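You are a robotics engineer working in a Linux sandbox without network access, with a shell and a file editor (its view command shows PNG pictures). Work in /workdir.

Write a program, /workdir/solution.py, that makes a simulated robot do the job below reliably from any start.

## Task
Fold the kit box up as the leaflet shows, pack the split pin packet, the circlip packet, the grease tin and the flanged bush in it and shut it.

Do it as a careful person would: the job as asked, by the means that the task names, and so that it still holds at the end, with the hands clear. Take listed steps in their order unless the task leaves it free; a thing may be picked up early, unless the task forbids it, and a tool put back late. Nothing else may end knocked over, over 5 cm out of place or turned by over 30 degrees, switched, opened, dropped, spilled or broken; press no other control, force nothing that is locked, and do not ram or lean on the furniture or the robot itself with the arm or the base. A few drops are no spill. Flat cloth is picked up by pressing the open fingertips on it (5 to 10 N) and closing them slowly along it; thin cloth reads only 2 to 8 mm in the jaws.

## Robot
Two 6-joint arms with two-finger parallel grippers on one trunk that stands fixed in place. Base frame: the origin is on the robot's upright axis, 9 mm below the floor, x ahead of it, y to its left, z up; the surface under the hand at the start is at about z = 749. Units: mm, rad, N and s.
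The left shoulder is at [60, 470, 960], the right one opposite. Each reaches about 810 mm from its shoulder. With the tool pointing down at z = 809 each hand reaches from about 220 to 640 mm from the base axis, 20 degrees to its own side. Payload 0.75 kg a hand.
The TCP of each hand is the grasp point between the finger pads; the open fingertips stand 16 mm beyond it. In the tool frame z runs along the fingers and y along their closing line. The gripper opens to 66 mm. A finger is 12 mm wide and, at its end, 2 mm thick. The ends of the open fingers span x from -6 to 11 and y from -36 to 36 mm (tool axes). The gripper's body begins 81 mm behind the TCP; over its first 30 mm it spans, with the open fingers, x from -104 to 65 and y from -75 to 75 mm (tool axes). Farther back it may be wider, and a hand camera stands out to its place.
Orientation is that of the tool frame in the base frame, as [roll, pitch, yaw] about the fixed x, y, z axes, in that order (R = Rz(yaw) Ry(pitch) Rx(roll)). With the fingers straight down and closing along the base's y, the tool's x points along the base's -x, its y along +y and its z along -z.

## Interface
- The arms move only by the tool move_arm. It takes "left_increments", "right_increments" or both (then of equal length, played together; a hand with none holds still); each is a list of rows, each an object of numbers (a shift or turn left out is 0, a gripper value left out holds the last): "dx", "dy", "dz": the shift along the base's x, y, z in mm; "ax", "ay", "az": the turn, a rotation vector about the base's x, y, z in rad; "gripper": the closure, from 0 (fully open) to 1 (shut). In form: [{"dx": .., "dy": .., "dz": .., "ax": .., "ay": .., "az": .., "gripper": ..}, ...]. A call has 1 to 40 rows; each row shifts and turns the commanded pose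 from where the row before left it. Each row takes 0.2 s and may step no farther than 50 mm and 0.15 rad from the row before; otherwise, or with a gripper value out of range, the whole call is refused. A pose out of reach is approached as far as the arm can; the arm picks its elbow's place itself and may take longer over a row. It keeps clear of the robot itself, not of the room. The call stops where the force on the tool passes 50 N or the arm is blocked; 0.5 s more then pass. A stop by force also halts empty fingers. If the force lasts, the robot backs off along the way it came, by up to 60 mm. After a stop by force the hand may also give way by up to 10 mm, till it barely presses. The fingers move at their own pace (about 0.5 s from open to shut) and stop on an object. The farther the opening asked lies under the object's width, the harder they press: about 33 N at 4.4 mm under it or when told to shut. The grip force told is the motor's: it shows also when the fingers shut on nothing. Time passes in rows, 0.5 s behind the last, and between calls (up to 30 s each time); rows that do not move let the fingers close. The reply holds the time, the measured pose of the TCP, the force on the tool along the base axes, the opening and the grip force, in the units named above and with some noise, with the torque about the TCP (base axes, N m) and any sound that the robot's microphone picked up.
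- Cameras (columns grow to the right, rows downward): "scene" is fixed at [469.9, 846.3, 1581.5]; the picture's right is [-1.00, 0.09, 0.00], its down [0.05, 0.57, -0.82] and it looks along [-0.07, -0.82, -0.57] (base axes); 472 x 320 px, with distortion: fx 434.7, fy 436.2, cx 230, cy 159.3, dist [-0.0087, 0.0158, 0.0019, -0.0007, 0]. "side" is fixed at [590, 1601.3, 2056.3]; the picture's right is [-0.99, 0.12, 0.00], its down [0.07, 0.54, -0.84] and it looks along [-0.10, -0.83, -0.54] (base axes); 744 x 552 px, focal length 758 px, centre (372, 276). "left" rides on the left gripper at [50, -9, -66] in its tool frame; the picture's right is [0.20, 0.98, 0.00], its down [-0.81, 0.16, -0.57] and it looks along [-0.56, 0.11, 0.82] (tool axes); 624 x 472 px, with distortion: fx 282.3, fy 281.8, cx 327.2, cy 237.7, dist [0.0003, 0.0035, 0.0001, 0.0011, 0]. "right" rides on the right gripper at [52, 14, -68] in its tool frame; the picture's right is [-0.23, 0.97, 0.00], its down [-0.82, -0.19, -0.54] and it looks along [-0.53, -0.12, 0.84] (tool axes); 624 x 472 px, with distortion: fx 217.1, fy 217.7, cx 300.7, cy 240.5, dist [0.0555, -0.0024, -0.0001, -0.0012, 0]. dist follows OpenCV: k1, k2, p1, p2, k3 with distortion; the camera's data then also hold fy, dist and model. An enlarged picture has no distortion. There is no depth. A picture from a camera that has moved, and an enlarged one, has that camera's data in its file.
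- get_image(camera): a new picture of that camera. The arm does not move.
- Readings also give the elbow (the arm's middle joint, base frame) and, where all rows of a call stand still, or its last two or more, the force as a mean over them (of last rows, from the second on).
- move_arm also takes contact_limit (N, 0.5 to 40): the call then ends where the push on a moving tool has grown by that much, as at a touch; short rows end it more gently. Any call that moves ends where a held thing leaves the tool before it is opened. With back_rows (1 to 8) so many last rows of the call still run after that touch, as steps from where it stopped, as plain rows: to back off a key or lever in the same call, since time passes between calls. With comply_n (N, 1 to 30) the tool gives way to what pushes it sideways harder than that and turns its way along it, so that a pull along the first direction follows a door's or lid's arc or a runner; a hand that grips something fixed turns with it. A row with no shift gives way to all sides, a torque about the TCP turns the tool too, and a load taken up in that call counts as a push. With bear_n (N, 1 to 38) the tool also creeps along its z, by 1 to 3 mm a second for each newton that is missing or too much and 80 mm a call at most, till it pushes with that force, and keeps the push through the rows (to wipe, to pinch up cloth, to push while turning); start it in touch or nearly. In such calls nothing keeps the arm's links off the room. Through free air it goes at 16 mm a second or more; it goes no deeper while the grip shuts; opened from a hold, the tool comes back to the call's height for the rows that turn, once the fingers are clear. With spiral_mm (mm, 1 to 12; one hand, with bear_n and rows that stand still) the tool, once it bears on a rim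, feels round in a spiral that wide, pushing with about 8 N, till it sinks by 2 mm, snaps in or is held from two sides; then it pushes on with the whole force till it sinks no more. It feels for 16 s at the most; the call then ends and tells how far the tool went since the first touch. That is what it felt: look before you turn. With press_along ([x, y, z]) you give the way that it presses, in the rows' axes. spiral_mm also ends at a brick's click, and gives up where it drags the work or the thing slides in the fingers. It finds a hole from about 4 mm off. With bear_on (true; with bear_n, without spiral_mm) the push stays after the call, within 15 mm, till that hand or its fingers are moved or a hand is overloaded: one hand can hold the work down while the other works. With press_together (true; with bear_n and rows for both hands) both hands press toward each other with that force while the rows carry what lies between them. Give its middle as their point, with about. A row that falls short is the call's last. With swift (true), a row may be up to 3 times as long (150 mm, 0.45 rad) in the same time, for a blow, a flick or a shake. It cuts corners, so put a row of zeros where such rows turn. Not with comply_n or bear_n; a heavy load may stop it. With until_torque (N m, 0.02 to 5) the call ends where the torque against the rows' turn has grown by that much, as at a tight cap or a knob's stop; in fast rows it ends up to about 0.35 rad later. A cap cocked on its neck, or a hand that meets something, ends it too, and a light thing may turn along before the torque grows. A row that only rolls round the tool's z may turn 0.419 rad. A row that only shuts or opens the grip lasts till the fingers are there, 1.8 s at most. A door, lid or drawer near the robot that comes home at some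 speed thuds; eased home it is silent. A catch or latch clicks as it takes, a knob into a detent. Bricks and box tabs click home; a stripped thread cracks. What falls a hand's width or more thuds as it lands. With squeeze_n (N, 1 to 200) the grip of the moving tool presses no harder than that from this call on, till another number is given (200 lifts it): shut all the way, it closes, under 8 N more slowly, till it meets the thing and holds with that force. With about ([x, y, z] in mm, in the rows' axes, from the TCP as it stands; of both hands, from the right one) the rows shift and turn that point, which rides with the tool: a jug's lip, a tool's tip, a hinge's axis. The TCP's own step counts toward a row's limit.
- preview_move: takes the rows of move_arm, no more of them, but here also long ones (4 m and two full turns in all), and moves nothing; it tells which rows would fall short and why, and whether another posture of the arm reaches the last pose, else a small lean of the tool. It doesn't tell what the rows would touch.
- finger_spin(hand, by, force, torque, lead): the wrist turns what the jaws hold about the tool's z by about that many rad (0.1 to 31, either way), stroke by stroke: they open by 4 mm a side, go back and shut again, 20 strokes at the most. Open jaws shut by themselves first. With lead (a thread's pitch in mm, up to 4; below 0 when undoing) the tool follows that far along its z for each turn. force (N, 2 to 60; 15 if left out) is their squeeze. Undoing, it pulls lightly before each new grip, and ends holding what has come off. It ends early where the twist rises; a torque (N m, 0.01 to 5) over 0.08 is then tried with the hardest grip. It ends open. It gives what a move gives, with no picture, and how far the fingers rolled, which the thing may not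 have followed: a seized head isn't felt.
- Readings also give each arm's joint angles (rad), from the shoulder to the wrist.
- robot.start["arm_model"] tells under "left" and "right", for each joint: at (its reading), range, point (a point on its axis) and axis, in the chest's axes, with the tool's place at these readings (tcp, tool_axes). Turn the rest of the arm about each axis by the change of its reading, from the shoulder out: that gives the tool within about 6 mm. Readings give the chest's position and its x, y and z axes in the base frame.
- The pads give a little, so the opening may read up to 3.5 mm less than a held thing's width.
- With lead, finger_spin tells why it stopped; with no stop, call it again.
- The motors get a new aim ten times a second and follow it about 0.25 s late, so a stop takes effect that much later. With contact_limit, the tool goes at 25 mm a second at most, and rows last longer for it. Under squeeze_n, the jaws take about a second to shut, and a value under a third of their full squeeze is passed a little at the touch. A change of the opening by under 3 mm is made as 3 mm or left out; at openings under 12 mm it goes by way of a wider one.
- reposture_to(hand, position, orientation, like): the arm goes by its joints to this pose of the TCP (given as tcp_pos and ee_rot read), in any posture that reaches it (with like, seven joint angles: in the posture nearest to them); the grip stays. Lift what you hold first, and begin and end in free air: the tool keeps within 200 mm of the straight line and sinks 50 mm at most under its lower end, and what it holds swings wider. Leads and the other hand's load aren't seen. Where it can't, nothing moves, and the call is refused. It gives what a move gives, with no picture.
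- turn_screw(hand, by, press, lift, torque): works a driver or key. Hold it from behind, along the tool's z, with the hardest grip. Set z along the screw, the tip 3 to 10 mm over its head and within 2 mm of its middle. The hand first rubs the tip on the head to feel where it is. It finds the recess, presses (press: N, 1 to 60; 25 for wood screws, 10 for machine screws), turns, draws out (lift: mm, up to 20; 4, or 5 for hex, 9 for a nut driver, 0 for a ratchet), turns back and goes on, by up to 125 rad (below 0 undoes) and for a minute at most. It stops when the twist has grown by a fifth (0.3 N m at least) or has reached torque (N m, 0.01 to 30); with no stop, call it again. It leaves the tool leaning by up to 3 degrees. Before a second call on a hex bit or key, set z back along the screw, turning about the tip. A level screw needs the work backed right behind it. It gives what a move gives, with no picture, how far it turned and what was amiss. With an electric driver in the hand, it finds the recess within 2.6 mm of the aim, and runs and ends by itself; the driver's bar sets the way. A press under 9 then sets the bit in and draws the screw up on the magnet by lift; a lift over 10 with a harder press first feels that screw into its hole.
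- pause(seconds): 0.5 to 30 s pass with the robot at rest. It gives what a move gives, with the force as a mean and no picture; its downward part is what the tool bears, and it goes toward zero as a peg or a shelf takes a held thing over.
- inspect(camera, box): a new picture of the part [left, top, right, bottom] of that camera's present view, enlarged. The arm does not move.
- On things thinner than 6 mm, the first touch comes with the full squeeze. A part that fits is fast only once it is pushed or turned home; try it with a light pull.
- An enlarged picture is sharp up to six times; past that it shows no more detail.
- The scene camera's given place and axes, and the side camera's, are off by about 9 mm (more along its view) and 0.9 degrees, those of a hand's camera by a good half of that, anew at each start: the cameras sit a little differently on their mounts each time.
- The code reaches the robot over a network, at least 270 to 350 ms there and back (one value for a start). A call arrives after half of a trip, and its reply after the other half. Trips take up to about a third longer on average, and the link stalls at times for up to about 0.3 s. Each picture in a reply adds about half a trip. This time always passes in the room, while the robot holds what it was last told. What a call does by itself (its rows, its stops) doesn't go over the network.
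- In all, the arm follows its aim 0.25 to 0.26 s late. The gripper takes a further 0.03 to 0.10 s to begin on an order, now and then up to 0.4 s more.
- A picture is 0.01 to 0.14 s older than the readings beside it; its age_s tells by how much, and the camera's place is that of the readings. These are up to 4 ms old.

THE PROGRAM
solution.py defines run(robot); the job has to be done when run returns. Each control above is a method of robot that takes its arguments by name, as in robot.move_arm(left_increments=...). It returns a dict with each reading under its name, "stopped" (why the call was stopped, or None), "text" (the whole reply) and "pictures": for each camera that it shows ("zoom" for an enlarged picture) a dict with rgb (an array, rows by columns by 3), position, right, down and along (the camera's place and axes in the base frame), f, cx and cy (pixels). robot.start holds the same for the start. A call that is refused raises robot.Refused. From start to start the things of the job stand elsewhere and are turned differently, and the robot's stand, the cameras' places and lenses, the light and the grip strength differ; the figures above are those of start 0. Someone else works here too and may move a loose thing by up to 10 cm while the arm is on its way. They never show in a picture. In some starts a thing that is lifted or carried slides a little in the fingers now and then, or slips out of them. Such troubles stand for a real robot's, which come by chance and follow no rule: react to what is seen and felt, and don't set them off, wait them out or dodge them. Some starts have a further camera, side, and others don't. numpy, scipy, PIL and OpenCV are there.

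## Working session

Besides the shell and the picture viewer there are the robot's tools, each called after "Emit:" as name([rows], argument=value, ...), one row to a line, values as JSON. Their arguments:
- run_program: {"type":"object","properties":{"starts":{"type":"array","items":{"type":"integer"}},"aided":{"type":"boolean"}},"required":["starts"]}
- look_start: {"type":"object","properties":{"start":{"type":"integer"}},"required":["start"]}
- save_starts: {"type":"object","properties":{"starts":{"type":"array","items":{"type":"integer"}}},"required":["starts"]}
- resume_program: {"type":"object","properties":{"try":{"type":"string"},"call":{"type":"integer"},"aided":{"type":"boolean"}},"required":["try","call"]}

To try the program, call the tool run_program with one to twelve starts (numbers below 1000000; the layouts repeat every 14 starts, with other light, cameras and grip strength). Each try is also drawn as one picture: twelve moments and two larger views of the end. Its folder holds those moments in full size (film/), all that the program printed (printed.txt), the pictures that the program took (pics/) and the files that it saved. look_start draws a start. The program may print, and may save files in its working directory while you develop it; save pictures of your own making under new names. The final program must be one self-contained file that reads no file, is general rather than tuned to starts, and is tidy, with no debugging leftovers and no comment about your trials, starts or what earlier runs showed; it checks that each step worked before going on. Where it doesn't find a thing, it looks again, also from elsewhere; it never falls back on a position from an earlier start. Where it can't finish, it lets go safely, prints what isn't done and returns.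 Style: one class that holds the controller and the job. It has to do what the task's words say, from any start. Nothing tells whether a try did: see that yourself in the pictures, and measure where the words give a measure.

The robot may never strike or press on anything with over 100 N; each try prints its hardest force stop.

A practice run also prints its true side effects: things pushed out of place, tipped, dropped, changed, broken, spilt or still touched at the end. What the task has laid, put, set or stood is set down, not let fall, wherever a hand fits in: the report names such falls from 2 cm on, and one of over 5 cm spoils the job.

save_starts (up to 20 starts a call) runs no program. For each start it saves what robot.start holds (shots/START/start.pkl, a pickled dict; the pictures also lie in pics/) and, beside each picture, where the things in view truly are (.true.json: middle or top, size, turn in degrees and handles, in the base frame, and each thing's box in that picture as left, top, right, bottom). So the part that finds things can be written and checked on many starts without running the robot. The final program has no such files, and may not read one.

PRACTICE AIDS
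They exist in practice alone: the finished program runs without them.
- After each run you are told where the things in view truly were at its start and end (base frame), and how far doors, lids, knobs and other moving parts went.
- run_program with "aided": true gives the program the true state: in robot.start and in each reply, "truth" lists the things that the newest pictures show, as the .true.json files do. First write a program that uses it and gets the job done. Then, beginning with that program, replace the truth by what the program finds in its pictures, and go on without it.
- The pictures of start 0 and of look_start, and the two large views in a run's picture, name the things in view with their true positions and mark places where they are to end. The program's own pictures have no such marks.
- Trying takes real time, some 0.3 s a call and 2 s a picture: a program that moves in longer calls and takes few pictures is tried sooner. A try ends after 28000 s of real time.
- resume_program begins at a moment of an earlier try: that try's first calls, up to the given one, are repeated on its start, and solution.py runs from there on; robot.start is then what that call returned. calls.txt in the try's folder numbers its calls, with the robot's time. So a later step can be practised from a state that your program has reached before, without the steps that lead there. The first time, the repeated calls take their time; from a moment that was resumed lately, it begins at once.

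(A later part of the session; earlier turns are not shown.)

```bash
cd /workdir; sed -n 420,920p dev/job.py
```

```text
        def path(flip, along, slant, twist):
            return [self.crease('front', along) @ pose(rz(rad(twist))) @ held((x, 0, z), lean, flip, slant) for x, z, lean in (
                (outside, 62, -11), (outside, 40, -11), (3 - HOOK / 2, 13, -11), (-5, 11, -11), (-7, 11, -1))]
        options = ranked(FLIPS, costs((40, 55, 70), .1, 55), costs((-10, 0, 10, 20), .2), costs((0, 8, -8), .4))
        options = [option for option in options if option[1][1] + option[1][2] <= 80]
        return path(*self.choose(RIGHT, path, options, HOOK, rigid))

    def hook(self):
        self.lift(RIGHT)
        self.look({'front': 88, 'top': 70, 'inner': 22})
        if self.fold['front'] < 72:
            raise RuntimeError('the front wall is not up')
        tips = self.hooking(min(self.fold['front'], 89))
        self.squeeze = 200
        self.reach(RIGHT, raised(tips[0], 10), HOOK)
        self.move(RIGHT, *tips[:3], speed=15, push=[(0, 0, -8), (0, 0, -8), (0, 0, -3)])
        self.tell('hook', RIGHT)
        self.move(LEFT, backed(raised(self.wanted(LEFT), 15), 50), push=(0, 0, 0))
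        self.move(RIGHT, tips[3], speed=20, width=0, push=(0, 0, -1))
        self.tell('hook', RIGHT)
        self.move(RIGHT, tips[4], speed=20)
        self.squeeze = 6
        self.move(RIGHT)
        self.look({'front': 90, 'top': 72, 'inner': 107, ('front ear', 1): 90, ('front ear', -1): 90})
        ridge = self.lean_on({(x, -63.5, 54): abs(x + 55) / 10 for x in (-70, -55)}, 15, 50)
        self.press(LEFT, ridge, 0, 12)
        for force in (20, 28):
            self.move(LEFT, push=-force * EZ)
            self.tell('ridge', LEFT)
        self.move(RIGHT, width=30, push=(0, 0, 0), free=False)
        self.tell('ridge', LEFT)
        self.move(RIGHT, backed(self.wanted(RIGHT), 60))
        self.lift(LEFT)
        self.look(LOCKED)
        if self.fold['front'] > 78:
            self.fold.update(LOCKED)
            self.fast = set(LOCKED)

    def carry(self, target):
        """Slides the box to a new place by one of its walls."""
        def path(name, along, flip, slant):
            angle = self.fold[name]
            grip = inv(self.box) @ self.crease(name, along) @ held(28 * ray(angle) - 3.5 * (name == 'front') * EX, 90 - angle, flip, slant)
            tips = [blend(self.box, target, share) @ grip for share in np.linspace(0, 1, 5)]
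            return [raised(tips[0], 50), *tips, raised(tips[-1], 50)]
        walls = {name: 0 for name in (('side', 1), ('side', -1), 'front') if self.fold[name] > 60} or {('wing', 1): 0}
        options = ranked(walls, costs((0, 30) if ('wing', 1) in walls else (-40, 0, 40), .02), FLIPS, costs(range(-30, 31, 15), .1))
        tips = path(*self.choose(RIGHT, path, options, 30, card=self.card_cloud([*walls, *FRONT, ('front ear', 1), ('front ear', -1)])))
        self.squeeze = 20
        self.reach(RIGHT, tips[1], 36)
        self.move(RIGHT, width=0, free=False)
        self.check_grip(RIGHT, .9, 16)
        self.move(RIGHT, *tips[2:-1], speed=50, free=False)
        self.tell('carried', RIGHT)
        self.move(RIGHT, width=36, free=False)
        self.move(RIGHT, tips[-1])
        self.look(place=target)

    def hold_wall(self):
        if not self.pressing(LEFT):
            self.clear(RIGHT)
            self.press(LEFT, self.lean_on({(-100, y, 50.7): abs(y - 20) / 8 for y in (-20, 0, 20)}, 15, 68), 0, 20)

    def fold_wing(self, name):
        alongs = costs((0, 14, 28), .1, 14)
        self.mind_platform([{name: 25}])
        self.clear(LEFT)
        if self.fold[name] < 17:
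            self.prise(name, 40.8, alongs)
        if self.fold[name] >= 17:
            self.flatten(name, *self.bend(name, 40.8, 138, alongs))

    def flatten(self, name, way, radius):
        flip, along, slant = way

        def stages(*rows):
            return [self.crease(name, along) @ held(radius * ray(angle) - (width - 3) / 2 * ray(-lean), lean, flip, slant)
                    for angle, lean, width in rows], [row[2] for row in rows]
        tips, widths = stages((140, -40, 12), (140, -20, 22), (140, 8, 34))
        self.move(RIGHT, *tips, speed=20, width=widths, free=False)
        self.move(RIGHT, *stages((150, 8, 34), (165, 8, 34))[0], speed=20, push=-10 * EZ)
        self.tell('flat', RIGHT)
        self.wait(2)
        tips, widths = stages((150, 8, 40), (120, 8, OPEN), (90, 8, OPEN), (50, 8, OPEN))
        self.move(RIGHT, *tips, speed=25, width=widths, push=(0, 0, 0))
        self.move(RIGHT, raised(tips[-1], 50))
        self.look({name: 97})

    def raise_back(self):
        alongs = costs((-50, -25, 0, 25, 50), .03)
        self.hold_wall()
        if self.fold['flap'] < 17:
            self.prise('flap', 40.1, alongs)
        if self.fold['flap'] < 17:
            return
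        stages = ((0, 0, 60), (12, 8, 48), (30, 12, 44), (50, 12, 42), (68, 12, 42), (85, 14, 42))
        (flip, along, slant), radius = self.bend('flap', 40.1, 98, alongs, [dict(zip(('back', 'lid', 'flap'), stage)) for stage in stages])
        tips = [self.crease('flap', along, {'back': back, 'lid': lid}) @ held(radius * ray(flap) + 3 * EX, 90 - flap, flip, slant)
                for back, lid, flap in stages]
        pulls = [force * self.crease('back')[:3, :3] @ ray(stage[0] + 30) for force, stage in zip((3, 4, 3, 1, 0, 0), stages)]
        for tip, pull in zip(tips, pulls):
            self.move(RIGHT, tip, speed=45, push=pull, free=False)
            self.snap('b', at=(0, 120, 60), r=200)
            self.tell('back', RIGHT)
        self.wait(3)
        self.move(RIGHT, *tips[-2:2:-1], speed=50, free=False)
        self.move(RIGHT, width=30, free=False)
        self.move(RIGHT, backed(self.wanted(RIGHT), 45))
        self.lift(LEFT)
        self.look({'back': 40, 'lid': 4, 'flap': 48})

    def lower_lid(self):
        start = np.array([self.fold['back'], self.fold['lid']])
        stages = [*np.linspace(start, (82, 18), 5), (89, 27), (89, 40), (89, 54)]

        def path(along, rake, lean, roll):
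            tips, hinge = [], self.crease('back', along)
            for back, total in np.cumsum(stages, 1):
                tilt, normal = np.interp(total, (45, 100), (rake, 0)), ray(total - 90)
                point = 133.5 * ray(total) + 15 * ray(-tilt) - 25 * ray(90 - tilt)
                point += max(1.5 + 5 * normal[0] - point @ normal, 0) * normal
                tips.append(pose(turn(rad(tilt) * hinge[:3, 1]) @ self.pointing(RIGHT, hinge[:3, 3], lean, 0, roll),
                                 put(hinge, 49.2 * ray(back) + point)))
            return [pose(place=25 * hinge[:3, 0]) @ tips[0], *tips]
        options = ranked(costs((60, 75), .1, 75), costs((30, 20), .4, 30), costs((0, 10, 20), .2, 10), costs(range(-135, 136, 45), .01))
        guide = self.lean_on({(x, -63, 53): abs(x + 55) / 10 for x in (-65, -55)}, 10, 35, self.things)
        tips = path(*self.choose(RIGHT, path, options, 0, self.swept(LEFT, [guide], 0)))
        self.reach(RIGHT, tips[0], 0)
        self.press(LEFT, guide, 0, 12)
        self.mark('behind')
        for a, b in ((1, 6), (6, 9)):
            self.move(RIGHT, *tips[a:b], speed=40, push=-self.box[:3, 1])
            self.tell('lid', RIGHT)
        self.move(LEFT, push=(0, 0, 0), free=False)
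        self.move(LEFT, raised(self.wanted(LEFT), 10), backed(raised(self.wanted(LEFT), 10), 60), speed=40)
        self.look({'back': 89, 'lid': 50, 'flap': 42, ('back ear', 1): 90, ('back ear', -1): 90})
        if self.fold['back'] + self.fold['lid'] < 125:
            raise RuntimeError('the lid did not come along')

    def tuck(self, most=108):
        lid, flap, width = self.fold['lid'], self.fold['flap'], 50
        stages = [(lid, flap - 25), (lid + 2, flap + 10), (59, 80), (63, 96), (67, most), (72, most - 2), (78, most - 6)]

        def path(along, lean, slant):
            points = [49.2 * ray(a) + 133.5 * ray(b) + 24 * ray(c) + 2.5 * ray(c - 90)
                      for a, b, c in np.cumsum([(90, *stage) for stage in stages], 1)]
            return [self.crease('back', along) @ held(point + width / 2 * ray(lean), -lean, -1, slant) for point in points]
        options = ranked(costs((-60, -40, -20), .05), costs(range(30, 61, 5), .2, 45), costs(range(-30, 31, 10), .1))
        way = self.choose(LEFT, path, options, width)
        tips = path(*way)
        self.reach(LEFT, tips[0], width, 15)
        self.move(LEFT, tips[1], speed=20, push=-1.5 * EZ)
        self.tell('took', LEFT)
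        self.lift(RIGHT, 30)
        self.tell('took', LEFT)
        self.look()

        def behind(flip, twist):
            rake = 8
            tip = self.crease('back', way[0]) @ pose(rz(np.pi / 2 + rad(twist)), (13, 0, -1)) @ held((0, 0, 0), 0, flip, -rake)
            return [tip, raised(tip, 60)]
        stop = behind(*self.choose(RIGHT, behind, ranked(FLIPS, costs((0,)))))[0]
        self.reach(RIGHT, pose(place=14 * self.box[:3, 1] + 6 * EZ) @ stop, OPEN)
        self.move(RIGHT, raised(stop, 6), speed=20, free=False)
        self.move(RIGHT, stop, speed=15, push=-20 * EZ)
        self.tell('stop', RIGHT)
        self.look()
        self.snap('c', at=(0, 0, 50), r=150)
        self.mark('stop')
        tips = path(*way)
        for tip, force in zip(tips[2:], (3, 5, 6, 6, 5)):
            self.move(LEFT, tip, speed=20, push=force * self.crease('back')[:3, :3] @ ray(-25))
            self.tell('tuck', LEFT)
            if norm((self.tip(LEFT) - tip)[:3, 3]) > 22:
                raise RuntimeError('the lid is stuck')
        self.snap('c', at=(0, 0, 50), r=150)
        self.move(LEFT, backed(tips[-1], 15), speed=20, push=(0, 0, 0), free=False)
        self.tell('tuck', LEFT)
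        self.move(LEFT, backed(tips[-1], 80))
        self.fold.update(lid=79, flap=97)
        self.away(LEFT)
        self.mark('tucked')
        self.move(RIGHT, pose(place=14 * self.box[:3, 1] + 6 * EZ) @ stop, speed=20, push=(0, 0, 0), free=False)
        self.look()

    def press_lid(self):
        def path(lean, roll):
            places = [put(self.box, (20, -48, z)) for z in (100, 54)]
            return [pose(self.pointing(RIGHT, place, lean, 0, roll), place) for place in places]
        tips = path(*self.choose(RIGHT, path, ranked(costs((0, 10, 20), .2), costs(range(-135, 136, 45), .01)), 0))
        self.reach(RIGHT, tips[0], 0)
        self.move(RIGHT, tips[1], speed=25, push=-4 * EZ)
        self.tell('shut', RIGHT)
        self.wait(5)
        self.lift(RIGHT, 120)
        self.look({'back': 89, 'lid': 91, 'flap': 86})

    def start_front(self):
        self.clear(LEFT)
        if self.prise('top', 54.1, costs((-85, -25, 0, 25, 85), .02), -6, 48) and self.fold['top'] + self.fold['inner'] > 7:
            self.crease_top()

    def fold_front(self):
        self.push_front()
        self.hook()

    def shut(self):
        if not self.dry and not self.attempt:
            self.log('full', [self.hover(RIGHT, put(self.box, (0, 0, 0)), 230)])
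        self.clear(LEFT)
        self.lower_lid()
        self.tuck()
        self.press_lid()

    # ------------------------------------------------------------------ where the box is to lie

    def rehearse(self, action, box):
        """The least room that the hands would have in an action with the box at this place."""
        double = copy.copy(self)
        double.dry, double.spare, double.box, double.fold = True, 18, box, dict(self.fold)
        double.goal, double.width = {hand: self.parked(hand) for hand in HANDS}, dict(self.width)
        double.push = dict.fromkeys(HANDS, np.zeros(3))
        try:
            action(double)
        except RuntimeError as error:
            self.why = str(error)
            return -np.inf
        return double.spare

    def margins(self, boxes, points):
        """For points of the box at several places: their distances from all that bounds the work."""
        spots = np.einsum('nij,kj->nki', boxes[:, :3, :3], points) + boxes[:, None, :3, 3]
        margins = {hand: -norm((spots - self.shoulder[hand])[..., :2], axis=2) for hand in HANDS}
        for name, frame, half in (('tray', self.tray, TRAY[:2] + 4), ('leaflet', self.leaflet @ pose(place=150 * EY), (210, 150))):
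            outside = np.abs(put(inv(frame), spots)[..., :2]) - half
            margins[name] = norm(np.maximum(outside, 0), axis=2) + np.minimum(outside.max(2), 0)
        return dict(margins, platform=spots[..., 0], edge=put(inv(self.edge), spots)[..., 1])

    def shortfall(self, boxes, wishes):
        return norm([np.zeros(len(boxes))] + [np.maximum(limit - self.margins(boxes, np.array([(x, y, 0)]))[kind][:, 0], 0)
                                              for kind, x, y, limit in wishes], axis=0)

    def crowding(self, boxes, gap):
        frames = self.frames(self.fold)
        points = np.concatenate([put(frames[name], np.linspace((*a, 0), (*b, 0), int(norm(np.subtract(a, b)) / 40) + 1, False))
                                 for name, (*_, ring) in PANELS.items() for a, b in zip(ring, ring[1:] + ring[:1])])
        margins = self.margins(boxes, points)
        worst = np.max([gap - margins['tray'], gap - margins['leaflet'], -40 - margins['edge'],
                        (170 - margins['platform']) * (points[:, 2] > 15)], axis=(0, 2))
        return np.maximum(worst, 0)

    def best_place(self, steps):
        """Where the box should lie for the first of these steps, and if it can be, for the next ones too."""
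        action, wishes = steps[0][1:3]
        best = self.rehearse(action, self.box) + 2 - self.shortfall(self.box[None], wishes)[0] / 8, self.box
        self.tried = [round(max(best[0], -99))]
        if best[0] > 6:
            return self.box
        boxes = np.array([pose(rz(rad(yaw)), (x, y, self.box[2, 3])) for x in range(230, 460, 12)
                          for y in range(-380, 0, 12) for yaw in range(-170, -84, 5)])
        cost = self.shortfall(boxes, wishes) + self.apart(boxes, self.box) / 25
        cost += sum(.25 * .75 ** k * np.minimum(self.shortfall(boxes, step[2]), 40) for k, step in enumerate(steps[1:5]))
        boxes, cost = boxes[cost < cost.min() + 90], cost[cost < cost.min() + 90]
        cost += 2 * self.crowding(boxes, 15)
        boxes, cost = boxes[cost.argsort()[:400]], np.sort(cost)[:400]
        cost += np.max([self.crowding(np.array([blend(self.box, box, share) for box in boxes]), 0) for share in (.3, .6)], 0)
        least = cost.min()
        for _ in range(6):
            box, loss = boxes[cost.argmin()], (cost.min() - least) / 5
            if best[0] > 6 - loss:
                break
            room = self.rehearse(action, box)
            self.tried.append((round(cost.min()), round(max(room, -99))))
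            best = max(best, (min(room, 8) - loss, box), key=lambda entry: entry[0])
            cost[self.apart(boxes, box) < 26] = np.inf
        return best[1]

    @staticmethod
    def apart(boxes, box):
        return norm((boxes - box)[..., :2, 3], axis=-1) + 150 * norm((boxes - box)[..., :2, 0], axis=-1)

    def relocate(self, target):
        for _ in range(4):
            gap = self.apart(self.box, target)
            if gap < 12:
                return
            self.note('move to', target[:2, 3], round(deg(heading(target))), self.tried)
            self.clear(LEFT)
            if max(self.fold['side', 1], self.fold['side', -1], self.fold['wing', 1]) > 60:
                self.carry(target)
            else:
                self.shift(target)
                if self.apart(self.box, target) > max(.6 * gap, 25):
                    self.fold_wing(('wing', 1))

    def map_things(self, tray=True):
        """The points that the hands keep clear of."""
        self.things = put(self.leaflet, [LEAFLET * [x, up, up] for x in np.linspace(-1, 1, 19) for up in np.linspace(0, 1, 14)])
        if tray:
            filled = np.r_[border(TRAY, 10)[0] + TRAY[2] * EZ, lattice([(-84, 84), (-102, 102), (22, 22)], 21)]
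            self.things = np.r_[self.things, put(self.tray, filled)]

    def survey(self):
        shots = [self.shoot(hand) for hand in HANDS]
        self.park(LEFT)
        self.find_blank()
        shots += self.calibrate()
        self.take_stock(shots)

    def take_stock(self, shots):
        for shot in shots:
            shot['pose'] = self.tip_at(shot['name'], shot['q']) @ inv(TIP) @ self.mount[shot['name']]
        self.leaflet, self.tray = self.find_leaflet(shots), self.find_tray(shots, self.box[:3, 3], 550)
        if self.leaflet is None or self.tray is None:
            raise RuntimeError('the tray or the leaflet is not to be seen')
        if self.tray[:3, 0] @ self.box[:3, 0] < 0:
            self.tray = self.tray @ pose(rz(np.pi))
        self.edge = pose(rz(heading(self.box + self.tray + self.leaflet)), put(self.box, (0, -178, 0)))
        self.parts, self.packed = [], {}
        self.map_things()

    # ------------------------------------------------------------------ packing

    def on_tray(self, shot):
        return self.find_parts(shot, raised(self.tray, TRAY_FLOOR), lambda grid: (np.abs(grid) < TRAY + 2).all(2))

    def hover(self, hand, place, distance):
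        def path(lean, roll):
            return [backed(pose(self.pointing(hand, place, lean, 0, roll), place), distance)]
        self.clear(OTHER[hand])
        options = ranked(costs(range(0, 41, 5), .2), costs(range(-90, 91, 45), .02))
        self.reach(hand, path(*self.choose(hand, path, options))[0], OPEN, 0)
        return self.shoot(hand)

    def scan(self):
        place = self.tray[:3, 3]
        shot = self.hover(min(HANDS, key=lambda hand: norm(place - self.shoulder[hand])), place, 270)
        self.log('scan', [shot])
        tray = self.find_tray([shot], place, 300)
        self.tray = self.tray if tray is None else tray
        self.parts = sorted(self.on_tray(shot), key=lambda part: (not part['round'], -part['sides'][1]))
        if not self.parts:
            raise RuntimeError('no part is to be seen')
        self.note('scan', round(self.share, 2), [(part['frame'][:2, 3].round(), part['sides'].round(), part['round']) for part in self.parts])

    @staticmethod
    def part_cloud(part):
        ring = border(part['sides'] / 2, 4)[0]
        return put(part['frame'], (unit(ring) * part['sides'][1] / 2 if part['round'] else ring) + PART_HEIGHT * EZ)

    def ferry(self, part, slot, hands):
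        """The hand, and its poses, that best take a part from where it lies to its place in the box."""
        width = min(part['sides'][0] + 12, OPEN)
        others = [self.part_cloud(other) for other in [*self.parts[1:], *self.packed.values()]]
        card, plans, spare = np.concatenate([self.card_cloud(), *others]), [], self.spare

        def take(twist, tilt, lean):
            tip = part['frame'] @ pose(rz(rad(twist))) @ held((0, 0, 6), tilt, 1, lean)
            ends = put(inv(self.tray) @ tip, lattice([(-6, 6), (-width / 2, width / 2), (0, 0)], 99))
            return raised(tip, 5 * (-11 < (np.abs(ends) - TRAY)[:, :2].max() < 20))

        def leave(twist, tilt, lean):
            return self.box @ pose(rz(rad(twist)), (*SLOTS[slot], CARD)) @ held((0, 0, 7), tilt, 1, lean)
        for hand in hands:
            self.spare, rigid = 18, self.arm_cloud(OTHER[hand], self.parked(OTHER[hand]))
            twists = {twist: (take(twist, 0, 0) - part['frame'])[2, 3] for twist in range(0, 360, 30 if part['round'] else 180)}
            try:
                first = self.choose(hand, lambda *way: [take(*way), backed(take(*way), 90), raised(take(*way), 70)],
                                    ranked(twists, costs((0, -5, 5, -10, 10), .6), costs(range(-40, 41, 5), .2)), width, rigid, card)
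                turns = (0, -15, 15, -30, 30, -45, 45) if part['round'] else (0, -6, 6)
                options = ranked({half + twist: abs(twist) / turns[-1] for half in (0, 180) for twist in turns},
                                 costs((0, -5, 5, -10, 10), .5, first[1]), costs(range(first[2] - 20, first[2] + 21, 5), .3, first[2]))
                last = self.choose(hand, lambda *way: [leave(*way), raised(leave(*way), 70)], options, width - 6, rigid, card)
            except RuntimeError:
                continue
            hanging = leave(*last) @ inv(take(*first)) @ part['frame']
            low = put(hanging, border(part['sides'] / 2, 10)[0])[:, 2].min() - self.box[2, 3] - CARD
            plans.append((self.spare - abs(first[2]) / 5 - abs(first[1]) / 2, self.spare, hand, take(*first), raised(leave(*last), -low), width))
        if not plans:
            raise RuntimeError('no hand can take the part to the box')
        _, least, *plan = max(plans, key=lambda plan: plan[0])
        self.spare = min(spare, least)
        return plan

    def holds(self, hand):
        return self.now[hand + '_gripper_width'] > 20

    def pack(self):
        part = self.parts[0]
        slot = min((k for k in range(len(SLOTS)) if k not in self.packed), key=lambda k: (k < 2) != part['round'])
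        self.map_things(tray=False)
        hand, take, leave, width = self.ferry(part, slot, HANDS)
        if self.dry:
            return
        self.clear(OTHER[hand])
        self.squeeze = 12 if part['round'] else 6
        self.reach(hand, backed(take, 90), OPEN, 0)
        shot = self.shoot(hand)
        self.log('near', [shot])
        near = [seen for seen in self.on_tray(shot) if seen['whole'] and norm((seen['frame'] - part['frame'])[:3, 3]) < 15]
        if not near:
            self.parts = []
            raise RuntimeError('the part is not where it was')
        part = dict(near[0], round=part['round'], frame=pose(part['frame'][:3, :3], near[0]['frame'][:3, 3]) if part['round'] else near[0]['frame'])
        self.note('part', part['frame'][:2, 3], part['sides'])
        hand, take, leave, width = self.ferry(part, slot, [hand])
        self.reach(hand, raised(take, 25), width, 0)
        self.move(hand, take, speed=30, free=False)
        self.move(hand, width=0, free=False)
        self.wait(1)
        self.tell('grip', hand)
        if self.holds(hand):
            self.move(hand, raised(take, 30), speed=50)
            self.reach(hand, raised(leave, 22), 0)
        if not self.holds(hand):
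            self.parts = []
            raise RuntimeError('the part is not in the fingers')
        grip = self.now[hand + '_gripper_width']
        self.move(hand, leave, speed=20, push=-2 * EZ)
        self.tell('laid', hand)
        self.move(hand, width=grip + 8, push=(0, 0, 0), free=False)
        self.move(hand, raised(leave, 70), speed=60)
        self.log('laid', [self.shoot(hand)])
        self.packed[slot] = dict(part, frame=self.box @ pose(place=(*SLOTS[slot], CARD)))
        self.parts.pop(0)

    # ------------------------------------------------------------------ the whole job

    def let_go(self):
        for hand in HANDS:
            for way in (backed(raised(self.tip(hand), 25), 35), raised(self.tip(hand), 50)):
                try:
                    self.move(hand, self.tip(hand), push=(0, 0, 0), width=min(self.now[hand + '_gripper_width'] + 15, OPEN), free=False)
                    self.move(hand, way, speed=40)
                    break
                except (RuntimeError, self.robot.Refused) as error:
                    print(f'letting go: {error}')

    def review(self):
        """Takes the hands away and sees anew how the box stands."""
        self.let_go()
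        self.map_things()
        self.look()
        for hand in HANDS:
            self.clear(hand)
        shots = self.glance() + [self.hover(RIGHT, put(self.box, (0, 60, 30)), 240)]
        self.refit(shots)

    def work(self):
        """Goes on with the first step that is not done, and returns the names of those left."""
        steps, tries, upset = self.steps(), [], False
        while True:
            try:
                if upset:
                    self.review()
                left = [step for step in steps if not step[3]()]
                if not left or tries.count(left[0][0]) == 4:
                    return [step[0] for step in left]
                name, action = left[0][:2]
                self.attempt, upset = tries.count(name), False
                tries.append(name)
                self.begin(steps.index(left[0]), name)
                if action is type(self).pack and not self.parts:
                    self.scan()
                self.relocate(self.best_place(left))
                action(self)
                self.map_things()
            except (RuntimeError, self.robot.Refused) as error:
                print(f'{tries[-1]}: {error}')
                if upset:
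                    return [step[0] for step in steps if not step[3]()]
                upset = True

    def steps(self):
        """The job: for each step its name, its action, where it wants the box, and its check."""
        def panel(name, action, angle, *wishes):
            return (f"fold the {'right' if name[1] > 0 else 'left'} {name[0]}", lambda job: action(job, name), wishes,
                    lambda: self.fold[name] > angle)
        kind = type(self)
        return [
            panel(('side', 1), kind.fold_side, 68, ('platform', 150, 10, 225), ('platform', 146, -128, 190), (RIGHT, 0, 0, -500)),
            panel(('side', -1), kind.fold_side, 68, (RIGHT, -150, 0, -565), ('tray', -150, 0, 40), ('platform', 110, -128, 190)),
            panel(('back ear', 1), kind.fold_ear, 62, ('platform', 110, 68, 280), ('platform', -80, -100, 280), (LEFT, -80, -100, -650)),
            panel(('back ear', -1), kind.fold_ear, 62, (RIGHT, -110, 68, -530), ('platform', -80, -100, 290), (LEFT, -80, -100, -650)),
            panel(('front ear', 1), kind.fold_ear, 62, ('platform', 110, -68, 272), (LEFT, -80, -100, -670)),
            panel(('front ear', -1), kind.fold_ear, 62, (RIGHT, -110, -68, -530), ('platform', -40, -160, 280), (LEFT, -80, -160, -650)),
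            ('crease the front wall', kind.start_front,
             [('platform', -25, -175, 270), (RIGHT, 0, -175, -565), ('edge', 0, -175, 0), (LEFT, -80, -120, -700), ('platform', -80, -200, 260)],
             lambda: self.fold['top'] > 18),
            ('lock the front wall', kind.fold_front,
             [('platform', 60, -70, 290), (LEFT, -80, -40, -715), ('platform', -80, -200, 260), (RIGHT, 40, -70, -540)],
             lambda: 'front' in self.fast),
            panel(('wing', 1), kind.fold_wing, 87, ('platform', 138, 200, 260), (RIGHT, 0, 200, -440), ('leaflet', 138, 200, 70)),
            panel(('wing', -1), kind.fold_wing, 87, (RIGHT, -138, 200, -560), ('tray', -138, 200, 40), ('leaflet', -138, 200, 70)),
            ('raise the back wall', kind.raise_back,
             [(RIGHT, 0, 294, -560), ('leaflet', 0, 294, 70), (LEFT, -100, 0, -690), (LEFT, -400, 0, -740)],
             lambda: self.fold['back'] + self.fold['lid'] > 33),
            *[(f'pack part {count} of 4', kind.pack, [(LEFT, 0, 0, -670)] * (norm(self.tray[:2, 3] - self.shoulder[RIGHT][:2]) > 640).item(),
               lambda count=count: len(self.packed) >= count) for count in (1, 2, 3, 4)],
            ('shut the lid', kind.shut, [(LEFT, -55, -63, -680), ('platform', -55, -180, 230), (RIGHT, 0, 200, -520)],
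             lambda: self.fold['back'] + self.fold['lid'] > 174)]
```

```bash
cd /workdir; sed -n 1,400p dev/core.py
```

```text
import copy
import itertools
import re

import cv2
import numpy as np
from scipy.ndimage import map_coordinates
from scipy.optimize import least_squares
from scipy.signal import fftconvolve
from scipy.spatial import ConvexHull
from scipy.spatial.transform import Rotation

inv, norm, rad, deg = np.linalg.inv, np.linalg.norm, np.radians, np.degrees
EX, EY, EZ = np.eye(3)


def rx(a):
    c, s = np.cos(a), np.sin(a)
    return np.array([[1, 0, 0], [0, c, -s], [0, s, c]])


def ry(a):
    c, s = np.cos(a), np.sin(a)
    return np.array([[c, 0, s], [0, 1, 0], [-s, 0, c]])


def rz(a):
    c, s = np.cos(a), np.sin(a)
    return np.array([[c, -s, 0], [s, c, 0], [0, 0, 1]])


def turn(vector):
    return cv2.Rodrigues(np.array(vector, float))[0]


def turn_of(matrix):
    return Rotation.from_matrix(matrix).as_rotvec()


def pose(rotation=None, place=(0, 0, 0)):
    frame = np.eye(4)
    frame[:3, 3] = place
    if rotation is not None:
        frame[:3, :3] = rotation
    return frame


def put(frame, points):
    return np.asarray(points, float) @ frame[:3, :3].T + frame[:3, 3]


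def unit(vector):
    vector = np.asarray(vector, float)
    return vector / np.maximum(norm(vector, axis=-1, keepdims=True), 1e-9)


def heading(frame):
    return np.arctan2(frame[1, 0], frame[0, 0])


def blend(first, second, share):
    swing = turn(share * turn_of(second[:3, :3] @ first[:3, :3].T))
    return pose(swing @ first[:3, :3], first[:3, 3] + share * (second[:3, 3] - first[:3, 3]))


def lattice(spans, step):
    axes = [np.linspace(low, high, int(np.ceil((high - low) / step)) + 1) for low, high in spans]
    return np.stack(np.meshgrid(*axes, indexing='ij'), -1).reshape(-1, len(spans))


def sample(image, pixels):
    return map_coordinates(image, [pixels[..., 1], pixels[..., 0]], order=1, mode='constant')


# The arms. Joint angles are mirrored for the left arm so that both share one model.
HANDS = {'left': -1, 'right': 1}
OTHER = {'left': 'right', 'right': 'left'}
UPPER_ARM, FOREARM, HAND = np.array([59.55, 0, 300]), 300.0, 199.8
LOW = np.array([-3.05, -1.81, 0.25, -3.05, -1.83, -3.05])
HIGH = np.array([3.05, 1.22, 3.10, 3.05, 2.19, 3.05])
GIVE = np.array([18, 4, 4, 40, 15, 40]) * 1e-3      # rad per N m
TIP = pose(place=(4.2, 0, 16))                         # the fingertips in the tool frame
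OPEN = 66.0
FINGER = np.array([(x, y, z) for z, xs, ys in (
    (16, (-2, 10), (0, 2)), (-32, (-18, 21), (3, 22)), (-50, (-25, 29), (5, 26)),
    (-62, (-25, 27), (5, 26)), (-80, (-20, 15), (5, 26))) for x in xs for y in ys], float)
FINGER_FACES = np.unique(ConvexHull(FINGER).equations.round(3), axis=0)
BLOCKS = np.array([((-38, 32), (-75, 75), (-112, -81)), ((-106, -30), (-25, 25), (-135, -84)),
                   ((-32, 32), (-38, 38), (-225, -110)), ((36, 68), (-32, 32), (-92, -56))], float)
BALL = 34 * np.r_[np.eye(3), -np.eye(3), unit(list(itertools.product((1, -1), repeat=3)))]
PLATFORM = lattice([(-200, 184), (-620, 620), (772, 838)], 2000)
SHELL = np.concatenate([lattice(block, 30) for block in BLOCKS])

# The blank, in its own frame: x to the right, y toward the lid, z up from the bench.
# Each panel: its parent, a point on its crease, the crease's axis and its outline.
CARD = 3.0
BENCH = 742.0                                          # a first guess; the cameras measure it


def both_halves(half):
    return half + [(-x, y) for x, y in reversed(half)]


PANELS = {
    'floor': (None, None, None, both_halves([(101.5, -71.5), (101.5, 71.5)])),
    'front': ('floor', (0, -71.5), -EX, both_halves([(103, -120.7), (103, -77.5), (101.5, -71.5)])),
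    'top': ('front', (0, -120.7), -EX, both_halves([(99, -127.7), (99, -120.7)])),
    'inner': ('top', (0, -127.7), -EX, both_halves(
        [(39, -174.8), (41, -177.7), (71, -177.7), (73, -174.8), (96.4, -174.8), (99, -127.7)])),
    'back': ('floor', (0, 71.5), EX, both_halves([(101.3, 71.5), (101.3, 120.7)])),
    'lid': ('back', (0, 120.7), EX, both_halves([(97, 120.7), (97, 254.2)])),
    'flap': ('lid', (0, 254.2), EX, both_halves([(92.4, 254.2), (80.3, 294.3)])),
}
for _s in (1, -1):
    for _name, _parent, _point, _axis, _outline in (
            ('side', 'floor', (101.5, 0), -_s * EY,
             [(101.5, -68.2), (150.7, -68.2), (150.7, 68.2), (101.5, 68.2)]),
            ('front ear', ('side', _s), (126.7, -68.2), -EX,
             [(104.5, -128.4), (138.8, -128.4), (148.7, -108.3), (148.7, -68.2), (104.5, -68.2)]),
            ('back ear', ('side', _s), (126.7, 68.2), EX,
             [(104.5, 68.2), (148.7, 68.2), (148.7, 104.3), (138.8, 124.5), (104.5, 124.5)]),
            ('wing', 'lid', (97, 187), -_s * EY,
             [(97, 126.8), (104.2, 128), (113.4, 133.7), (122.6, 144.1), (130.6, 157.1),
              (137.8, 171.3), (137.8, 231.2), (97, 247.3)])):
        PANELS[_name, _s] = (_parent, (_s * _point[0], _point[1]), _axis,
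                             [(_s * x, y) for x, y in _outline][::_s])
CREASES = [name for name in PANELS if name != 'floor']


def rim_points():
    """Points round each panel: its number, the place, the way out, and the number of the panel creased there."""
    for number, (name, panel) in enumerate(PANELS.items()):
        ring = np.pad(panel[3], ((0, 0), (0, 1)))
        for a, b in zip(ring, np.roll(ring, -1, 0)):
            length, way = norm(b - a), unit(b - a)
            out = np.cross(way, EZ)
            crease = sum(k for k, (parent, point, axis, _) in enumerate(PANELS.values())
                         if k and (parent == name or k == number) and abs(axis @ way) > .99 and abs((a[:2] - point) @ out[:2]) < 1)
            for along in np.linspace(2.5, length - 2.5, int(length / 5) + 1) if length > 8 else ():
                yield number, a + along * way, out, crease


RIMS = [np.array(column) for column in zip(*rim_points())]
BOUNDS = np.array([np.resize(ConvexHull(panel[3]).equations, (8, 3)) for panel in PANELS.values()])


class Core:
    """Controller."""
    squeeze = 200
    dry = clicked = False

    def __init__(self, robot):
        self.robot = robot
        self.now = robot.start
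        chest = np.array(robot.start['chest position'])
        self.shoulder = {h: chest + robot.start['arm_model'][h]['point'][1] for h in HANDS}
        self.zero = {h: np.zeros(6) for h in HANDS}          # true joint angles less the readings
        self.mount = {}                                      # each hand camera in its tool frame
        self.aim = {h: self.reading(h) for h in HANDS}       # the commanded pose, as summed up here
        self.drift = {h: np.zeros(6) for h in HANDS}         # the way each joint last moved
        self.push = {h: np.zeros(3) for h in HANDS}
        self.width = {h: self.now[h + '_gripper_width'] for h in HANDS}
        self.goal = {h: self.joints(h) for h in HANDS}
        self.lag, self.lag_spread = {}, {}
        for hand in HANDS:
            self.lag[hand] = np.r_[0, 0, 8, 0, 0, 0, 2.5, 2, 6, 1.5, 3, 4, 2, 4, 2, 1.4, np.zeros(6)]
            spread = np.r_[3, 3, 4, 15, 15, 8, .5, .5, 5, 1, 2, 2, 1, 2, 1, .4, np.ones(6)]
            self.lag_spread[hand] = np.diag(spread ** 2)
            self.mount[hand] = inv(self.reading(hand)) @ self.lens_pose(robot.start['pictures'][hand])
        self.fixed = {name: self.lens_pose(shot) for name, shot in robot.start['pictures'].items()
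                      if name not in HANDS}
        self.lens = {name: {k: v for k, v in shot.items() if k != 'rgb'}
                     for name, shot in robot.start['pictures'].items()}
        self.box = None
        self.fold = dict.fromkeys(CREASES, 0.0)

    # ------------------------------------------------------------------ kinematics

    def chain(self, hand, q):
        """The joints' axes, a point on each axis, and the tool frame."""
        waist = rz(q[0])
        elbow = self.shoulder[hand] + waist @ ry(q[1]) @ UPPER_ARM
        fore = waist @ ry(q[1] + q[2]) @ rz(q[3])
        wrist = elbow + FOREARM * fore[:, 2]
        tool = fore @ ry(q[4]) @ rz(q[5])
        axes = np.array([EZ, waist[:, 1], waist[:, 1], fore[:, 2], fore[:, 1], tool[:, 2]])
        points = np.array([self.shoulder[hand]] * 2 + [elbow] + [wrist] * 3)
        return axes, points, pose(tool, wrist + HAND * tool[:, 2])

    def solve(self, hand, tool, near):
        """The joint angles nearest to `near` for a tool frame; out of reach, the stretched arm."""
        wrist = tool[:3, 3] - HAND * tool[:3, 2] - self.shoulder[hand]
        upper, crank = norm(UPPER_ARM), np.arctan2(UPPER_ARM[0], UPPER_ARM[2])
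        bend = np.arccos(np.clip((wrist @ wrist - upper ** 2 - FOREARM ** 2) / (2 * upper * FOREARM), -1, 1))
        lean = (np.arctan2(np.hypot(*wrist[:2]), wrist[2])
                - np.arctan2(FOREARM * np.sin(bend), upper + FOREARM * np.cos(bend)))
        waist = np.arctan2(wrist[1], wrist[0])
        m = (rz(waist) @ ry(lean + bend)).T @ tool[:3, :3]
        q = np.array([waist, lean - crank, bend + crank, np.arctan2(m[1, 2], m[0, 2]),
                      np.arccos(np.clip(m[2, 2], -1, 1)), np.arctan2(m[2, 1], -m[2, 0])])
        if near is None:
            return q
        flipped = q + [0, 0, 0, np.pi, -2 * q[4], np.pi]
        options = [near + (x - near + np.pi) % (2 * np.pi) - np.pi for x in (q, flipped)]
        return min(options, key=lambda x: np.abs(x - near).sum())

    def reading(self, hand):
        return pose(Rotation.from_euler('xyz', self.now[hand + '_ee_rot']).as_matrix(),
                    self.now[hand + '_tcp_pos'])

    def joints(self, hand):
        if self.dry:
            return self.goal[hand]
        s = HANDS[hand]
        told = np.delete(self.now[hand + '_joint angles'], 2) * [s, 1, 1, s, 1, s]
        tool = self.reading(hand)
        axes, points, model = self.chain(hand, told)
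        miss = np.r_[(tool[:3, 3] - model[:3, 3]) / .1, turn_of(tool[:3, :3] @ model[:3, :3].T) / 1e-3]
        slope = np.r_[np.cross(axes, model[:3, 3] - points).T / .1, axes.T / 1e-3]
        return told + np.linalg.solve(slope.T @ slope + np.eye(6) / 7e-4 ** 2, slope.T @ miss)

    def tip_at(self, hand, q):
        return self.chain(hand, q + self.zero[hand])[2] @ TIP

    def joints_for(self, hand, tip, near):
        zero = self.zero[hand]
        return self.solve(hand, tip @ inv(TIP), None if near is None else near + zero) - zero

    def tip(self, hand):
        """Where the fingertips truly are."""
        return self.tip_at(hand, self.joints(hand))

    def wanted(self, hand):
        """Where the fingertips were last sent."""
        return self.tip_at(hand, self.goal[hand])

    # ------------------------------------------------------------------ motion

    def lag_terms(self, hand, q, drift, relief=0):
        """Maps the lag model (aim offset, sag, friction, local rest) to each joint's lag in rad."""
        axes, points, tool = self.chain(hand, q)
        weights = ((1, .79, .27 * points[1] + .73 * points[2]), (2, .73, .37 * points[2] + .63 * points[3]),
                   (5, .96, put(tool, (-15, 0, -106))))
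        load = np.zeros(6)
        for last, mass, place in weights:
            load[:last + 1] += (np.cross(place - points, -9.81e-3 * mass * EZ) * axes).sum(1)[:last + 1]
        slope = np.r_[np.cross(axes, tool[:3, 3] - points).T * 1e-3, axes.T * .2]
        offset = np.linalg.solve(slope.T @ slope + 1e-4 * np.eye(6), slope.T) * [1, 1, 1, .2, .2, .2]
        return 1e-3 * np.c_[offset, np.diag(load)[:, [1, 2, 4]], -np.diag(drift),
                            -np.eye(6)[1] * drift * np.abs(load - relief), np.eye(6)]

    def learn_lag(self, hand, travel):
        """Kalman update of the lag model from an arm at rest in free air."""
        q = self.joints(hand)
        terms = self.lag_terms(hand, q, self.drift[hand])
        axes, points, tool = self.chain(hand, q)
        slope = np.r_[np.cross(axes, tool[:3, 3] - points).T / .6, axes.T / 4e-3]
        miss = slope @ (q - self.solve(hand, self.aim[hand], q) - terms @ self.lag[hand])
        terms = slope @ terms
        spread = self.lag_spread[hand]
        spread[-6:, -6:] += np.diag([1, 2, 3, 2, 2, 2]) ** 2 * min(1, .1 + 3 * travel)
        gain = spread @ terms.T @ inv(terms @ spread @ terms.T + np.eye(6))
        self.lag[hand] = self.lag[hand] + gain @ miss
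        self.lag_spread[hand] = spread - gain @ terms @ spread

    def row(self, hand, q, push, width):
        """The rows that bring the joints to q, with the fingertips pushing as asked."""
        self.drift[hand] = np.clip(self.drift[hand] + (q - self.goal[hand]) / 8e-4, -1, 1)
        self.goal[hand], self.push[hand], self.width[hand] = q, push, width
        axes, points, tool = self.chain(hand, q)
        torque = np.cross(axes, (tool @ TIP)[:3, 3] - points) @ push * 1e-3
        order = q - self.lag_terms(hand, q, self.drift[hand], torque) @ self.lag[hand] + GIVE * torque
        aim, last = self.chain(hand, order)[2], self.aim[hand]
        step = np.r_[aim[:3, 3] - last[:3, 3], turn_of(aim[:3, :3] @ last[:3, :3].T)]
        step /= max(1, norm(step[:3]) / 45, norm(step[3:]) / .14)
        self.aim[hand] = pose(turn(step[3:]) @ last[:3, :3], last[:3, 3] + step[:3])
        row = dict(zip(('dx', 'dy', 'dz', 'ax', 'ay', 'az'), step.tolist()))
        return dict(row, gripper=float(np.clip(1 - width / OPEN, 0, 1)))

    def play(self, tracks, free=True):
        """Plays one list of (joints, push, width) for each hand, a row for each entry."""
        if self.dry:
            for hand, track in tracks.items():
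                self.goal[hand], self.push[hand], self.width[hand] = track[-1]
            return
        before, length, done = dict(self.goal), max(map(len, tracks.values())), 0
        while done < length:
            count = -(-(length - done) // -(-(length - done) // 40))
            rows = {hand + '_increments': [self.row(hand, *track[min(done + k, len(track) - 1)]) for k in range(count)]
                    for hand, track in tracks.items()}
            self.now = self.robot.move_arm(**rows, squeeze_n=self.squeeze)
            self.clicked |= 'click' in self.now['text']
            fault = self.now['stopped'] or next((key for key in self.now if 'out of reach' in key), None)
            if fault:
                for hand in tracks:
                    self.resume(hand)
                slip = re.search(r'row (\d+).*left the tool', fault)
                if not slip:
                    raise RuntimeError(f'a move fell short ({fault})')
                print('  slip stop', slip[1])
                count = int(slip[1]) - (done + int(slip[1]) == length)
            done += count
        for hand in tracks:
            if free and norm(self.push[hand]) < .01:
                self.learn_lag(hand, np.abs(self.goal[hand] - before[hand]).max())

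    def resume(self, hand):
        """After a stop the commanded pose is unknown: take it up again from the readings."""
        self.row(hand, self.joints(hand), np.zeros(3), self.width[hand])
        self.lag_spread[hand][:6, :6] += np.diag([6, 6, 6, 20, 20, 20]) ** 2

    def track(self, hand, tips, speed, push=None, width=None):
        """Rows through the fingertip poses, eased in and out; push and width change on the way."""
        rate, last = min(.55, speed / 60), self.wanted(hand)
        postures, places, times = [self.goal[hand]], [-1], [0]
        for index, tip in enumerate(tips):
            length, angle = norm(tip[:3, 3] - last[:3, 3]), norm(turn_of(tip[:3, :3] @ last[:3, :3].T))
            count = int(max(length / 8, angle / .03)) + 1
            for share in np.arange(1, count + 1) / count:
                q = self.joints_for(hand, blend(last, tip, share), postures[-1])
                times.append(times[-1] + max(length / count / speed, angle / count / rate,
                                             np.abs(q - postures[-1]).max() / rate / 1.2, 1e-3))
                postures.append(q)
                places.append(index - 1 + share)
            last = tip
        postures = np.array(postures)
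        if (postures[1:] < LOW).any() or (postures[1:] > HIGH).any():
            raise RuntimeError(f'the {hand} hand cannot reach')
        count = int(np.ceil(times[-1] / .2)) + 2
        pace = np.minimum(1, np.minimum(np.arange(1, count + 1) / 2, np.arange(count, 0, -1) / 3))
        pushes = np.vstack([self.push[hand], self.push[hand] if push is None else push])
        widths = np.atleast_1d(self.width[hand] if width is None else width)
        rows = []
        for share in np.cumsum(pace) / pace.sum():
            place = np.interp(share * times[-1], times, places)
            stage = share if len(pushes) == 2 else place + 1
            rows.append((np.array([np.interp(share * times[-1], times, column) for column in postures.T]),
                         np.array([np.interp(stage, np.arange(len(pushes)), column) for column in pushes.T]),
                         np.interp(place, np.arange(len(widths)), widths)))
        return rows

    def move(self, hand, *tips, speed=100, push=None, width=None, free=True):
        self.play({hand: self.track(hand, tips or [self.wanted(hand)], speed, push, width)}, free)

    def settle(self, hand, within=1.0):
        for _ in range(3):
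            if norm(self.tip(hand)[:3, 3] - self.wanted(hand)[:3, 3]) < within:
                break
            goal, self.goal[hand] = self.goal[hand], self.joints(hand)
            self.play({hand: [(goal, self.push[hand], self.width[hand])]})

    def wait(self, seconds):
        if not self.dry:
            self.now = self.robot.pause(seconds=seconds)

    def swing(self, hand, q, width=None):
        """Goes through free air by the joints."""
        start = self.goal[hand]
        tips = [self.tip_at(hand, start + share * (q - start)) for share in np.linspace(0, 1, 13)[1:]]
        self.move(hand, *tips, speed=170, width=width)

    # ------------------------------------------------------------------ cameras

    @staticmethod
    def lens_pose(shot):
        u, _, v = np.linalg.svd(np.c_[shot['right'], shot['down'], shot['along']])
        return pose(u @ v, shot['position'])

    @staticmethod
    def pixels(shot, points):
        """Projects points given in the camera's frame."""
        depth = np.maximum(points[..., 2], 1e-3)
        x, y = points[..., 0] / depth, points[..., 1] / depth
        k = shot.get('dist', np.zeros(5))
        r = np.minimum(x * x + y * y, 3.5)
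        gain = 1 + r * (k[0] + r * (k[1] + r * k[4]))
        a, b = np.clip(x, -2, 2), np.clip(y, -2, 2)
        u = x * gain + 2 * k[2] * a * b + k[3] * (r + 2 * a * a)
        v = y * gain + 2 * k[3] * a * b + k[2] * (r + 2 * b * b)
        return np.stack([shot['f'] * u + shot['cx'], shot.get('fy', shot['f']) * v + shot['cy']], -1)

    def hulls(self, hand, q, width):
        """The arm as convex lumps, each given by its corners."""
        _, points, tool = self.chain(hand, q + self.zero[hand])
        crank = points[1] + rz(q[0]) @ ry(q[1]) @ (UPPER_ARM * EZ)
        return ([put(tool, (FINGER + width / 2 * EY) * [1, s, 1]) for s in (1, -1)]
                + [put(tool, list(itertools.product(*block))) for block in BLOCKS]
                + [np.r_[points[2] + BALL, points[3] + BALL], np.r_[points[1] + 1.6 * BALL, points[2] + BALL, crank + BALL]])

    def shoot(self, camera, about=None, radius=200):
        """A picture with its true camera pose and a mask of what the arms leave in sight."""
        if about is None:
            shot = dict(self.robot.get_image(camera=camera)['pictures'][camera])
        else:
            lens = self.lens[camera]
            centre = put(inv(self.fixed[camera]), about)
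            middle, reach = self.pixels(lens, centre), lens['f'] * radius / centre[2] * np.array([1.25, .85])
            size = 2 * np.array([lens['cx'], lens['cy']])
            frame = np.r_[np.clip(middle - reach, 0, size - 40), np.clip(middle + reach, 30, size - 10)]
            shot = dict(self.robot.inspect(camera=camera, box=[int(v) for v in frame])['pictures']['zoom'])
```

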